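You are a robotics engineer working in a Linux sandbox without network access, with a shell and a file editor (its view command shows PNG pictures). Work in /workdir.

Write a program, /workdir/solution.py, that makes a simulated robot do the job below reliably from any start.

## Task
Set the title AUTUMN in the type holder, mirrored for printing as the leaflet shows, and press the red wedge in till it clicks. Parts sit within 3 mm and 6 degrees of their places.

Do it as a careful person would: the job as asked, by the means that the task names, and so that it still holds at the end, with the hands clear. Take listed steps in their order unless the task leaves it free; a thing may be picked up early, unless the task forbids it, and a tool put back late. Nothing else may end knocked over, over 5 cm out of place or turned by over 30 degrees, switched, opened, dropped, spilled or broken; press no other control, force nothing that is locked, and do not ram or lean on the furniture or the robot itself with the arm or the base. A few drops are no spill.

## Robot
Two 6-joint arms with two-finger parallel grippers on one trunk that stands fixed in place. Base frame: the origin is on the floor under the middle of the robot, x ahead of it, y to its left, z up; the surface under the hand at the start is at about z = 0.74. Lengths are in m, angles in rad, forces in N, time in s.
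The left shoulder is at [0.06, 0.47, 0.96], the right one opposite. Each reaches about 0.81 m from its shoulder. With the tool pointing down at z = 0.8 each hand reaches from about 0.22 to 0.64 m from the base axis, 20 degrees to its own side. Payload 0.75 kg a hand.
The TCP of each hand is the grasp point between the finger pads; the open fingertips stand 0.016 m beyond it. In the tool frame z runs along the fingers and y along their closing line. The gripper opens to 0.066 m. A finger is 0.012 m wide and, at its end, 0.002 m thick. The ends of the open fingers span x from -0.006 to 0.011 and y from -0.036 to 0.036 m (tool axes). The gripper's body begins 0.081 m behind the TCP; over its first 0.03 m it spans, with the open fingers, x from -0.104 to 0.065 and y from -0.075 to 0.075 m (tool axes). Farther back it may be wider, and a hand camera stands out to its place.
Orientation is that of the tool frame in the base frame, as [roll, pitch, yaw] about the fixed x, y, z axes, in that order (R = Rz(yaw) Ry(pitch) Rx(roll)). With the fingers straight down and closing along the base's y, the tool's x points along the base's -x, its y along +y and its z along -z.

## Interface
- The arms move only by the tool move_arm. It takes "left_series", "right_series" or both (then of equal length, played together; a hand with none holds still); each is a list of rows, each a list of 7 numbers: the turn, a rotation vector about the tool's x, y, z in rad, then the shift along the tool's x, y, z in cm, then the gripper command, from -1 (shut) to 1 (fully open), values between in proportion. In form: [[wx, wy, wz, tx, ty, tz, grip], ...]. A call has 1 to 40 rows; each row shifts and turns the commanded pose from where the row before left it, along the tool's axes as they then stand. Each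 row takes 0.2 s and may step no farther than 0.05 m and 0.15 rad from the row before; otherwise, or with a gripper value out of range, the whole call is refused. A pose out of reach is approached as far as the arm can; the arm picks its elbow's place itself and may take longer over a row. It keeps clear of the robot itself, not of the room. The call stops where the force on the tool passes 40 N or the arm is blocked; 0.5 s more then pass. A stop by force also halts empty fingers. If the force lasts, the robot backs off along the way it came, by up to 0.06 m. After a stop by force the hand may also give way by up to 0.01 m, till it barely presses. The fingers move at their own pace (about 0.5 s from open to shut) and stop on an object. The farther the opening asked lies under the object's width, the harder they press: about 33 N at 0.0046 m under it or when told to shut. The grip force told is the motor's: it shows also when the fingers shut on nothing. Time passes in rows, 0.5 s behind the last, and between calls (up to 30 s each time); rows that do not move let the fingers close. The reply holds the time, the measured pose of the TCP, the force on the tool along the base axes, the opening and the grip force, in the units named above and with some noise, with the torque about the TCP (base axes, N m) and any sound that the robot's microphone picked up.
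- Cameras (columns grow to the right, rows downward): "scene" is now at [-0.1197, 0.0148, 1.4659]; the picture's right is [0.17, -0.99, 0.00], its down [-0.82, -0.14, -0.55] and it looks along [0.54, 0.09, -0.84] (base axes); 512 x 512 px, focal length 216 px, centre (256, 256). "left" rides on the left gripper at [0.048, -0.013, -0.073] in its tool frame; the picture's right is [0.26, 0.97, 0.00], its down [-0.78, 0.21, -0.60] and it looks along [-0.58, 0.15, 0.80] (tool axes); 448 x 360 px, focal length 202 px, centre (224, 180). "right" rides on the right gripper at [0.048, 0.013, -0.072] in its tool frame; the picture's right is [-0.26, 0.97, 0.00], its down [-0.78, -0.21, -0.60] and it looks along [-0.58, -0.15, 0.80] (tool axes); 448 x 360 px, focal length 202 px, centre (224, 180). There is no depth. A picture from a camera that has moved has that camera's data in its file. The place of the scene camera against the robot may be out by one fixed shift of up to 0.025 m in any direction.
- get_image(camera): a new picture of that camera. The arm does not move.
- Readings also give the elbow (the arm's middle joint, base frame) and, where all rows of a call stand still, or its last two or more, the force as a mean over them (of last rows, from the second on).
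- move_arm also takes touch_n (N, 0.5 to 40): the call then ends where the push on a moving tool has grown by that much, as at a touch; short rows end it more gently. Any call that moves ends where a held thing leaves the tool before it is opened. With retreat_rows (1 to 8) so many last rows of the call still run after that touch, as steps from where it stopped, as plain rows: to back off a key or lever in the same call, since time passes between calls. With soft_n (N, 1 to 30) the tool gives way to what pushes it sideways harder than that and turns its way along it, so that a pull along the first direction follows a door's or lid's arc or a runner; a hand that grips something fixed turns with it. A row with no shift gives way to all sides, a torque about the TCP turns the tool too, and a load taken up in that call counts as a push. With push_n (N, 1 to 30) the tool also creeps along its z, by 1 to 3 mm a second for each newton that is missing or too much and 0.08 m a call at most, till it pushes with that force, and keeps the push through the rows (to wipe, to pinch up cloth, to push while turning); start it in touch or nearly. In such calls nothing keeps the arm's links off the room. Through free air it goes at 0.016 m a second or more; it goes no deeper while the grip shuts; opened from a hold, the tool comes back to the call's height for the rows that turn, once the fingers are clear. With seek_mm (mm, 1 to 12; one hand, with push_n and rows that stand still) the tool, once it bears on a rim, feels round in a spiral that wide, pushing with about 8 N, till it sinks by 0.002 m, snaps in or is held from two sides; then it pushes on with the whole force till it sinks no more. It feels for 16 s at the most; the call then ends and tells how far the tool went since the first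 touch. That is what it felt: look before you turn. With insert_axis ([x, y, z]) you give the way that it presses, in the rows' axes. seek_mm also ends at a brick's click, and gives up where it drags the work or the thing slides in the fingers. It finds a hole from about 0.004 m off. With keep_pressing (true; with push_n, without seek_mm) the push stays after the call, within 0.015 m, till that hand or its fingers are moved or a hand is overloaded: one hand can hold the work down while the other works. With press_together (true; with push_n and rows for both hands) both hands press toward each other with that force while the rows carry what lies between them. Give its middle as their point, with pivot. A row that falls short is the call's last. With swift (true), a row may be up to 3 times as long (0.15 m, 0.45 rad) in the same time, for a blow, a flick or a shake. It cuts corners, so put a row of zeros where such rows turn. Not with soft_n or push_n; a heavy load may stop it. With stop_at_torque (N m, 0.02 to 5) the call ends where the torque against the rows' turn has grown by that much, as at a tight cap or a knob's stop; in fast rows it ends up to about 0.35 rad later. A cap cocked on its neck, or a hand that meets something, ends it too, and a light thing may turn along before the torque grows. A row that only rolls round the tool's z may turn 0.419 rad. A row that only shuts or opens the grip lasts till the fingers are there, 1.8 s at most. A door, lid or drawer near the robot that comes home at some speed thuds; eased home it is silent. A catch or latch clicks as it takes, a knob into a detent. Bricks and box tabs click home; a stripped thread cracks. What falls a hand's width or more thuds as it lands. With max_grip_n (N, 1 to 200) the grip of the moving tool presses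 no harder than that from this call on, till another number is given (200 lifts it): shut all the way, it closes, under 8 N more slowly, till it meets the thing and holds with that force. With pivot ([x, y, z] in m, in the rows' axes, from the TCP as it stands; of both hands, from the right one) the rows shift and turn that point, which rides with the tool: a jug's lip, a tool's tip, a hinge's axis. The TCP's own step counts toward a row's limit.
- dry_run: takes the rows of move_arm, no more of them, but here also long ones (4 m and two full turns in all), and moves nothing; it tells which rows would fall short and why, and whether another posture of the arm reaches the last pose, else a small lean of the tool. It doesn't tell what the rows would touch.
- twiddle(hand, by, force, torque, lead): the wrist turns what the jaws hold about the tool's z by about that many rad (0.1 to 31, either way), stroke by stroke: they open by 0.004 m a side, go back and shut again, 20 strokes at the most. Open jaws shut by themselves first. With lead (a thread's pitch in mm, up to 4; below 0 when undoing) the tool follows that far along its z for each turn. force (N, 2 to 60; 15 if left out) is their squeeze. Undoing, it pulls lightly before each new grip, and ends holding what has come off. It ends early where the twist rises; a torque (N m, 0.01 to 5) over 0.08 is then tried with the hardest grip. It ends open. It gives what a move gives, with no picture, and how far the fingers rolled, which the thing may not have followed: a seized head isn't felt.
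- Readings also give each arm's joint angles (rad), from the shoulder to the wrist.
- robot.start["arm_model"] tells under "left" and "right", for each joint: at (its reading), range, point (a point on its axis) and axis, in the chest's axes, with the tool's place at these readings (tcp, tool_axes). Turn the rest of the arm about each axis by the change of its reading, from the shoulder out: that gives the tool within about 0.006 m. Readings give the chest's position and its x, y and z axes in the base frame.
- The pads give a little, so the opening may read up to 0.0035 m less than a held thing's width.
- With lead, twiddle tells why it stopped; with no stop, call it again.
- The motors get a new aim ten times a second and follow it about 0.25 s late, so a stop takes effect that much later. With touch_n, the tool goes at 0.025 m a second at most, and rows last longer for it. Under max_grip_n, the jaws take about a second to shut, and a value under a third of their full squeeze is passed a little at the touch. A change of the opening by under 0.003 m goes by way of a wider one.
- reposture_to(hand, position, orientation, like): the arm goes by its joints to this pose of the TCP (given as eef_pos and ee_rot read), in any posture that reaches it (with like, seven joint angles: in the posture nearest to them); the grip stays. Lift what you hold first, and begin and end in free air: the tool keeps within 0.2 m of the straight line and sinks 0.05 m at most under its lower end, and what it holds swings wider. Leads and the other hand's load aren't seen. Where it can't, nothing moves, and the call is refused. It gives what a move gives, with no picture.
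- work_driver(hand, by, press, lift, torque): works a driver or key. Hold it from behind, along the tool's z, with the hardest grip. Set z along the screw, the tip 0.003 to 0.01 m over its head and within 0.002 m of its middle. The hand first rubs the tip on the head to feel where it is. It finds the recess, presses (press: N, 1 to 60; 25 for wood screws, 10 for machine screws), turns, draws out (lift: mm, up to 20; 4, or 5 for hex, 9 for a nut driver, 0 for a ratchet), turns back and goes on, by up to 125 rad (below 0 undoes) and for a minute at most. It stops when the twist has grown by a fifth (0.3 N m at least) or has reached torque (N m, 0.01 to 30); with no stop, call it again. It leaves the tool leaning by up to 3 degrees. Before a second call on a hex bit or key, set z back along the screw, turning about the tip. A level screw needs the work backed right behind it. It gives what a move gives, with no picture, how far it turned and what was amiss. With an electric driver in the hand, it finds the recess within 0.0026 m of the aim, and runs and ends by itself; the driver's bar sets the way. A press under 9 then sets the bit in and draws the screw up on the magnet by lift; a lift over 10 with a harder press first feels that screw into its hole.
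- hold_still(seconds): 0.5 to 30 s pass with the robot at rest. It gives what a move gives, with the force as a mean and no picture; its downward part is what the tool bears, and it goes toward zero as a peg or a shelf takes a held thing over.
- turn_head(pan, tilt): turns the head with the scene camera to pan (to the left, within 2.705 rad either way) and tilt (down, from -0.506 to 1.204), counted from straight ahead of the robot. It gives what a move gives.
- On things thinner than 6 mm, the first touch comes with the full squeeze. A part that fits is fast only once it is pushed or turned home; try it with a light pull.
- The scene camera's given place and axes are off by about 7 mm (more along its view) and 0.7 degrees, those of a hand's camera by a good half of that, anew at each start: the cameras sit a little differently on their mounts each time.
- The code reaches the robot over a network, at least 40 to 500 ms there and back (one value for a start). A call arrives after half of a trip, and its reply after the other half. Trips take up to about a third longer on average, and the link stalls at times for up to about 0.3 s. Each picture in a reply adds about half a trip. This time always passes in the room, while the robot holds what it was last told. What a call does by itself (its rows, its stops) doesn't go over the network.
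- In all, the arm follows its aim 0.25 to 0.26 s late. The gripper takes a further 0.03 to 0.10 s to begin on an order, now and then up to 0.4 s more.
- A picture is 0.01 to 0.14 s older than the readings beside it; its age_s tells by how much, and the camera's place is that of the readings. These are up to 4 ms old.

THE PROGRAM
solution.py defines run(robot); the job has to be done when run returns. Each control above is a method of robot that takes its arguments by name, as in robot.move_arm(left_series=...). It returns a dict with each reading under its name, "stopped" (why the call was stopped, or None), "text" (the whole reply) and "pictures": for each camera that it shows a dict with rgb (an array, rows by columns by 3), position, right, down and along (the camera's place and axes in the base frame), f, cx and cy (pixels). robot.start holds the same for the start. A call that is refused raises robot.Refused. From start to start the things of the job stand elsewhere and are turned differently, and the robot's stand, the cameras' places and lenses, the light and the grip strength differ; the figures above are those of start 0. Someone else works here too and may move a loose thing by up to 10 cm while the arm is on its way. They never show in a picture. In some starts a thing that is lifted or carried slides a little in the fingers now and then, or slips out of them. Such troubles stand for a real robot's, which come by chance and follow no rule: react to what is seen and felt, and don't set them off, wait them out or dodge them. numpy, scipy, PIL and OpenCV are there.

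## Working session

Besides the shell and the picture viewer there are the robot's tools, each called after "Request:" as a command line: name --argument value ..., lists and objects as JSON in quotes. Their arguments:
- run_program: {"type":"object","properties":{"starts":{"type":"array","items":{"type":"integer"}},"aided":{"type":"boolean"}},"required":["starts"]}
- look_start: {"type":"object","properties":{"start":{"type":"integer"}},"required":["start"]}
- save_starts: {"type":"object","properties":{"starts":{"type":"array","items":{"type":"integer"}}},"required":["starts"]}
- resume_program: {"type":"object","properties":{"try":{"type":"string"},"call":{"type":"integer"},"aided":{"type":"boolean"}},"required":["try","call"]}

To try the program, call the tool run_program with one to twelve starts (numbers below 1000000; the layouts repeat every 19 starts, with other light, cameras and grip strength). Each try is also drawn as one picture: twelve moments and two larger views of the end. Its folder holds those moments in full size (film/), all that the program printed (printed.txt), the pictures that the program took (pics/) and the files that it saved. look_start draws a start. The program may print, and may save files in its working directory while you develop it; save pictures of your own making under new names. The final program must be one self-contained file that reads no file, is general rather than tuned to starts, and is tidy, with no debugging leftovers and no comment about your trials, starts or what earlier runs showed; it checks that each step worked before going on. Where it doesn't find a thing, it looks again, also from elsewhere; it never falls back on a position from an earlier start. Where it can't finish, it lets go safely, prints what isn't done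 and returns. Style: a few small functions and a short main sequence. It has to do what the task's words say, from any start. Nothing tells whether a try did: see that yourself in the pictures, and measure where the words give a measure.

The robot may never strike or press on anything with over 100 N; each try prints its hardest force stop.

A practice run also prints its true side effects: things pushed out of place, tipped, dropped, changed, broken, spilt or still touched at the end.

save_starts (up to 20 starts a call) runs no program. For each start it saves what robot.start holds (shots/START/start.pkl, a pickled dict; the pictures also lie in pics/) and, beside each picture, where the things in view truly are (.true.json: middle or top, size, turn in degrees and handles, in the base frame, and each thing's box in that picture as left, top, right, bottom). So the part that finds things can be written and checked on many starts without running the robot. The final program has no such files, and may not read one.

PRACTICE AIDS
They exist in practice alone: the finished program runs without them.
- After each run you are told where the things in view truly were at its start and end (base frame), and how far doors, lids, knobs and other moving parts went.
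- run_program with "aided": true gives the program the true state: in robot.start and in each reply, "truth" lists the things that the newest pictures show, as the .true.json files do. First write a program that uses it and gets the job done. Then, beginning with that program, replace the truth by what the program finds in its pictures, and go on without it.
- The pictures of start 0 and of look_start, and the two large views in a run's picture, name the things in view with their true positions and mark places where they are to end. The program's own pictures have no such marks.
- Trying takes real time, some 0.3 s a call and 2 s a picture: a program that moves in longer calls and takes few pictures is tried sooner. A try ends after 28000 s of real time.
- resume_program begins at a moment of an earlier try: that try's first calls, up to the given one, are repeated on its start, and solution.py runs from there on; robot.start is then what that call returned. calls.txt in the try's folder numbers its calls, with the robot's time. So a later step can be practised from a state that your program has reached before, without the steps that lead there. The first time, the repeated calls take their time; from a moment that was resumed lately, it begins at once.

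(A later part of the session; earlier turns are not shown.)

View /workdir/runs/042_start649536/film.png

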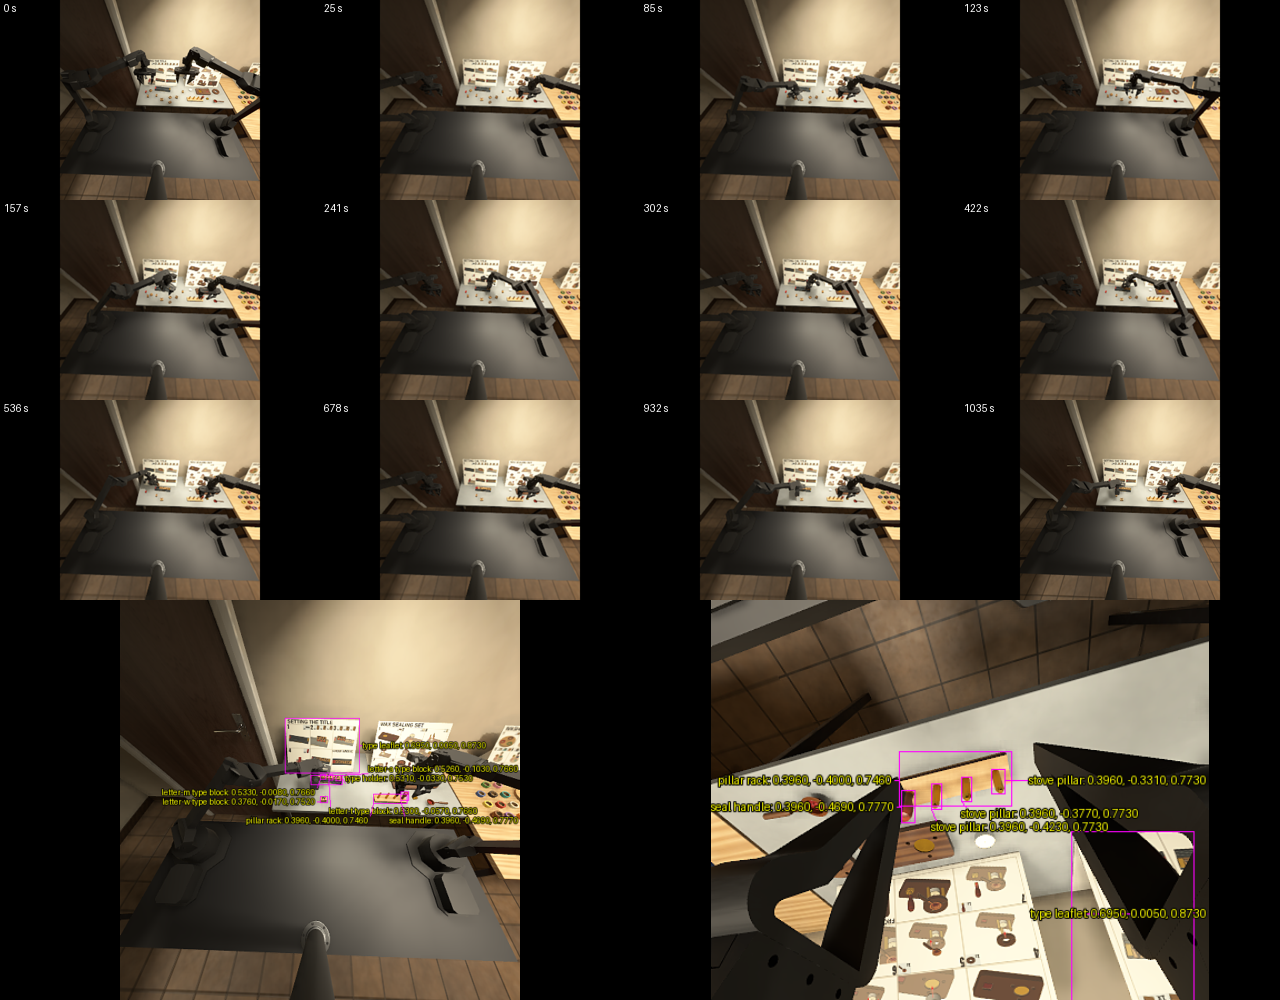

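```bash
cd /workdir; cp solution.py dev/harness_tilt_build.py; cp dev/final_v3.py solution.py; md5sum solution.py; python - <<'E'
from PIL import Image
import glob
fs=['421_left','448_left','464_right','472_left','506_left','517_right','522_left','525_left']
im=Image.new('RGB',(448*4,360*2))
for i,f in enumerate(fs):
    im.paste(Image.open(f'runs/042_start649536/pics/{f}.png').convert('RGB'),(448*(i%4),360*(i//4)))
im.save('dev/o.png')
E
ls runs/041_start119826/pics | tail -12
```

```text
e401a2f2f61a405db3e8f8e6e64ceaf4  solution.py
321_left.json
321_left.png
327_left.json
327_left.png
329_left.json
329_left.png
332_left.json
332_left.png
343_left.json
343_left.png
345_left.json
345_left.png
```

View /workdir/dev/o.png

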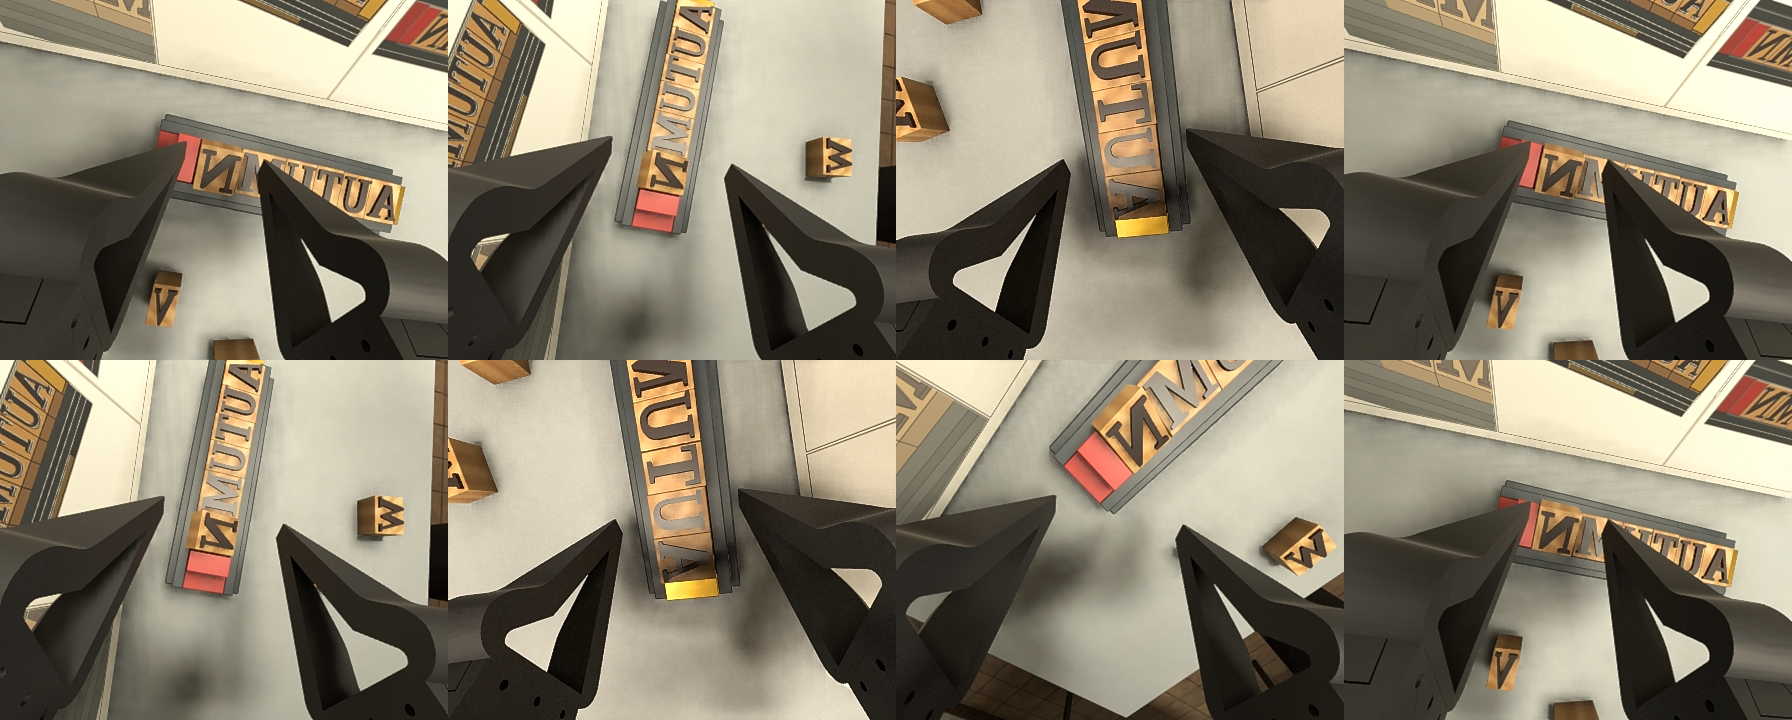

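```bash
cd /workdir; cat runs/041_start119826/printed.txt; tail -25 runs/041_start119826/calls.txt; python - <<'E'
from PIL import Image
fs=['321_left','327_left','329_left','332_left','343_left','345_left']
im=Image.new('RGB',(672*3,540*2))
for i,f in enumerate(fs):
    im.paste(Image.open(f'runs/041_start119826/pics/{f}.png').convert('RGB').resize((672,540),Image.LANCZOS),(672*(i%3),540*(i//3)))
im.save('dev/o.png')
E
grep -n -i -E "open\(|pickle|truth|debug|imwrite|\.save\(|trial|earlier run|start [0-9]|TODO|import " solution.py; grep -n "print(" solution.py; wc -l solution.py; python -m pyflakes solution.py 2>/dev/null | head
```

```text
AUTUMN is set and the wedge has clicked in.
281 520.4 s move_arm
282 521.6 s move_arm
283 522.6 s move_arm
284 524.5 s move_arm
285 527.5 s move_arm
286 527.6 s get_image
287 532.2 s move_arm
288 532.3 s get_image
289 539.7 s move_arm
290 539.8 s get_image
291 541.3 s move_arm
292 543.0 s move_arm
293 544.2 s move_arm
294 545.5 s move_arm
295 546.7 s move_arm
296 548.0 s move_arm
297 549.2 s move_arm
298 550.6 s move_arm
299 552.5 s move_arm
300 556.5 s move_arm
301 556.7 s get_image
302 564.6 s move_arm
303 564.7 s get_image
304 573.7 s move_arm
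305 575.5 s move_arm
8:import contextlib
9:import copy
10:import itertools
11:from collections import namedtuple
13:import cv2
14:import numpy as np
15:from numpy.linalg import inv, norm
16:from scipy.spatial.transform import Rotation
1575:            print(f"Setback: {trouble}.")
1598:        print(f"{TITLE} is set and the wedge has clicked in.")
1600:        print(f"Not done: still to be set: {', '.join(missing)}; the wedge isn't pressed in.")
1602:        print("Not done: " + ("the row doesn't show as seated." if world.latched() else "the wedge hasn't clicked in."))
1609 solution.py
```

View /workdir/dev/o.png

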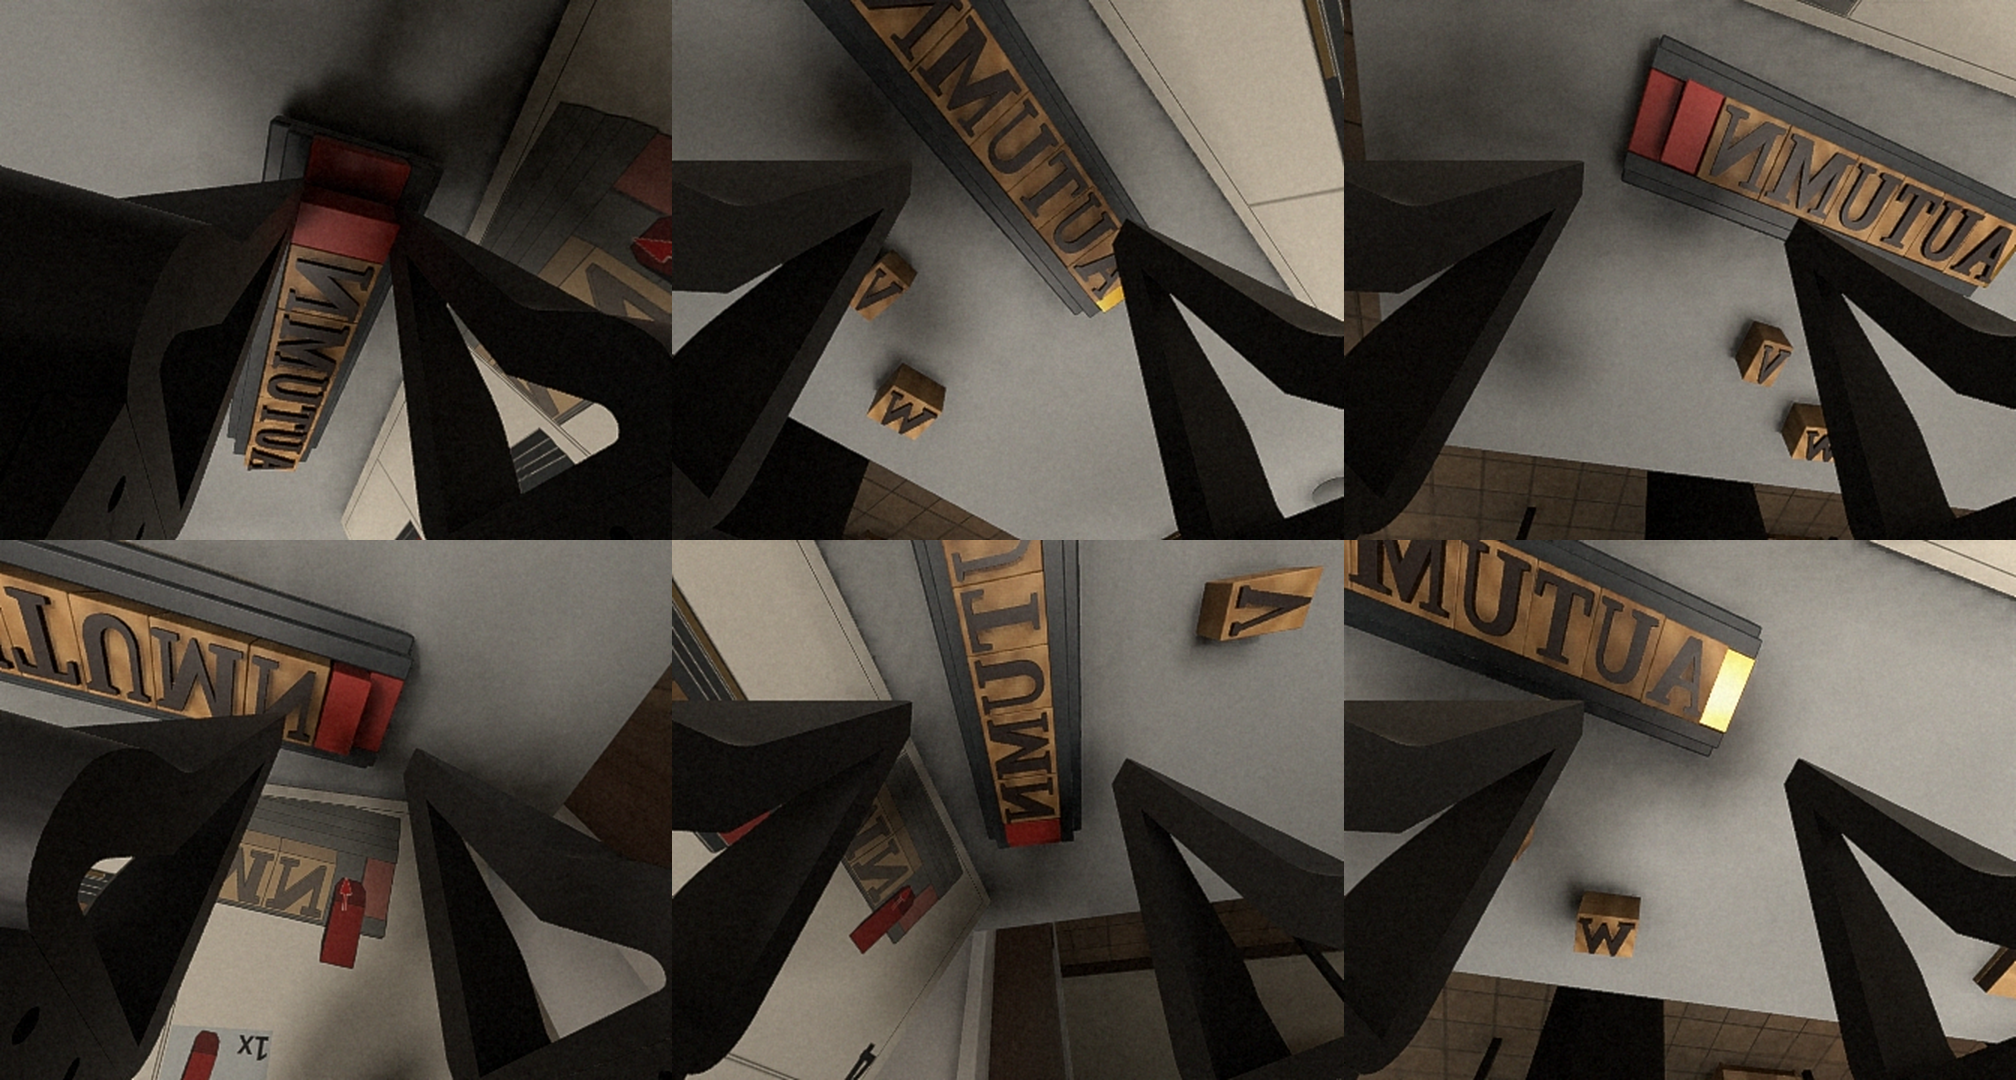

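```bash
cd /workdir; sed -n 1,7p solution.py; grep -n "#" solution.py | cut -c1-190 | head -120; grep -n -i -E "\b(runs?|tried|practice|aided|showed|earlier|previous)\b" solution.py | cut -c1-170; python -m py_compile solution.py && md5sum solution.py dev/final_v3.py
```

```text
"""Sets the title AUTUMN, mirrored, in the type holder and presses the wedge in till it clicks.

It surveys the table, sets the blocks one by one from the brass stop on, checks the row after each,
and ends with the wedge; after a setback it surveys anew. The main sequence is at the end of the file.
The hand cameras measure every thing by its edges, and one Kalman filter keeps the things' poses
together with the errors of the arms' readings. Poses are 4 x 4 matrices, in metres and radians.
"""
23:# ---------------------------------------------------------------- geometry
66:FACES = [np.eye(4), roll(np.pi / 2), pitch(np.pi / 2), roll(-np.pi / 2), pitch(-np.pi / 2)]    # upright, and on each side
70:# ---------------------------------------------------------------- the arms' kinematics
97:# ---------------------------------------------------------------- shapes (given in mm)
120:# Mixes of red, green and blue that are greater inside an outline than outside; GREY: either way.
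123:# edges: per short piece its two ends, the normals of its two faces and its tint. solids: boxes that hide things.
195:# ---------------------------------------------------------------- measuring in one picture
207:        self.in_colour = cv2.blur(rgb, (3, 3)).max(2) < 245    # overexposed pixels have lost their tint
310:    # Edges along a direction say nothing of a slip that way, so the share that is matched is the worse of x's and y's.
444:# ---------------------------------------------------------------- what is known
535:# ---------------------------------------------------------------- an arm
541:TROUBLES = (Setback, ValueError, IndexError, cv2.error)    # the last three come of a picture that makes no sense
543:ARM_ERRORS = np.r_[np.array([0.8, 0.6, 0.7, 2.8, 2.3, 2.3]) * DEG, spread(4, 0.1), spread(1.3, 0.3), WOBBLE]    # joints, base, tool
680:# ---------------------------------------------------------------- the things on the table
787:        if self.wedge_upright:    # one picture doesn't tell which way up it is
968:# ---------------------------------------------------------------- free space
970:MAP_CORNER, MAP_SIZE = np.array([0.0, -0.7]), (1400, 800)    # cells of 1 mm; rows run along y
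972:ROBOT_FRONT, ROBOT_HEIGHT = 0.2, 0.095                       # the plate that the robot stands on
1054:HAND_BODY = MM * np.vstack([grid((-30, 0, 30), np.linspace(-75, 75, 9), (-81, -111)),      # the fingers' rail
1055:                            grid((45, 68), (-30, 0, 30), (-70, -111)),                     # the camera
1057:                            grid((-40, 0, 40), (-45, 0, 45), (-150, -200, -240))])         # the wrist
1072:# ---------------------------------------------------------------- getting about and looking
1080:STEEP, SLANT = (0, -0.064, 0.147), (0, -0.015, 0.165)    # where a camera has the point that it looks at
1151:    # The fingers are the one thing that is dark in the same place in all these pictures.
1224:# ---------------------------------------------------------------- grips and plans
1231:# tool: the tool's pose in the part's frame. width: what the fingers close on.
1259:    reach = max(reserve / 0.15, reserve + 0.02)    # the very edge of the reach is a last resort
1340:# ---------------------------------------------------------------- handling
1525:# ---------------------------------------------------------------- the job
133:    """Edge pieces of an upright prism whose outline runs clockwise."""
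563:        self.nominal_mount, self.q, self.grip, self.parked, self.tried = camera_mount(side), None, 1.0, False, []
970:MAP_CORNER, MAP_SIZE = np.array([0.0, -0.7]), (1400, 800)    # cells of 1 mm; rows run along y
1266:    return min(eases) * np.exp(bonus) * 0.7 ** sum(np.abs(tool - grip.tool).max() < 0.2 for tool in grip.arm.tried)
1348:    arm.tried.append(grip.tool)
1469:    arm.tried.append(grip.tool)
1581:                arm.tried.clear()
1605:def run(robot):
e401a2f2f61a405db3e8f8e6e64ceaf4  solution.py
e401a2f2f61a405db3e8f8e6e64ceaf4  dev/final_v3.py
```

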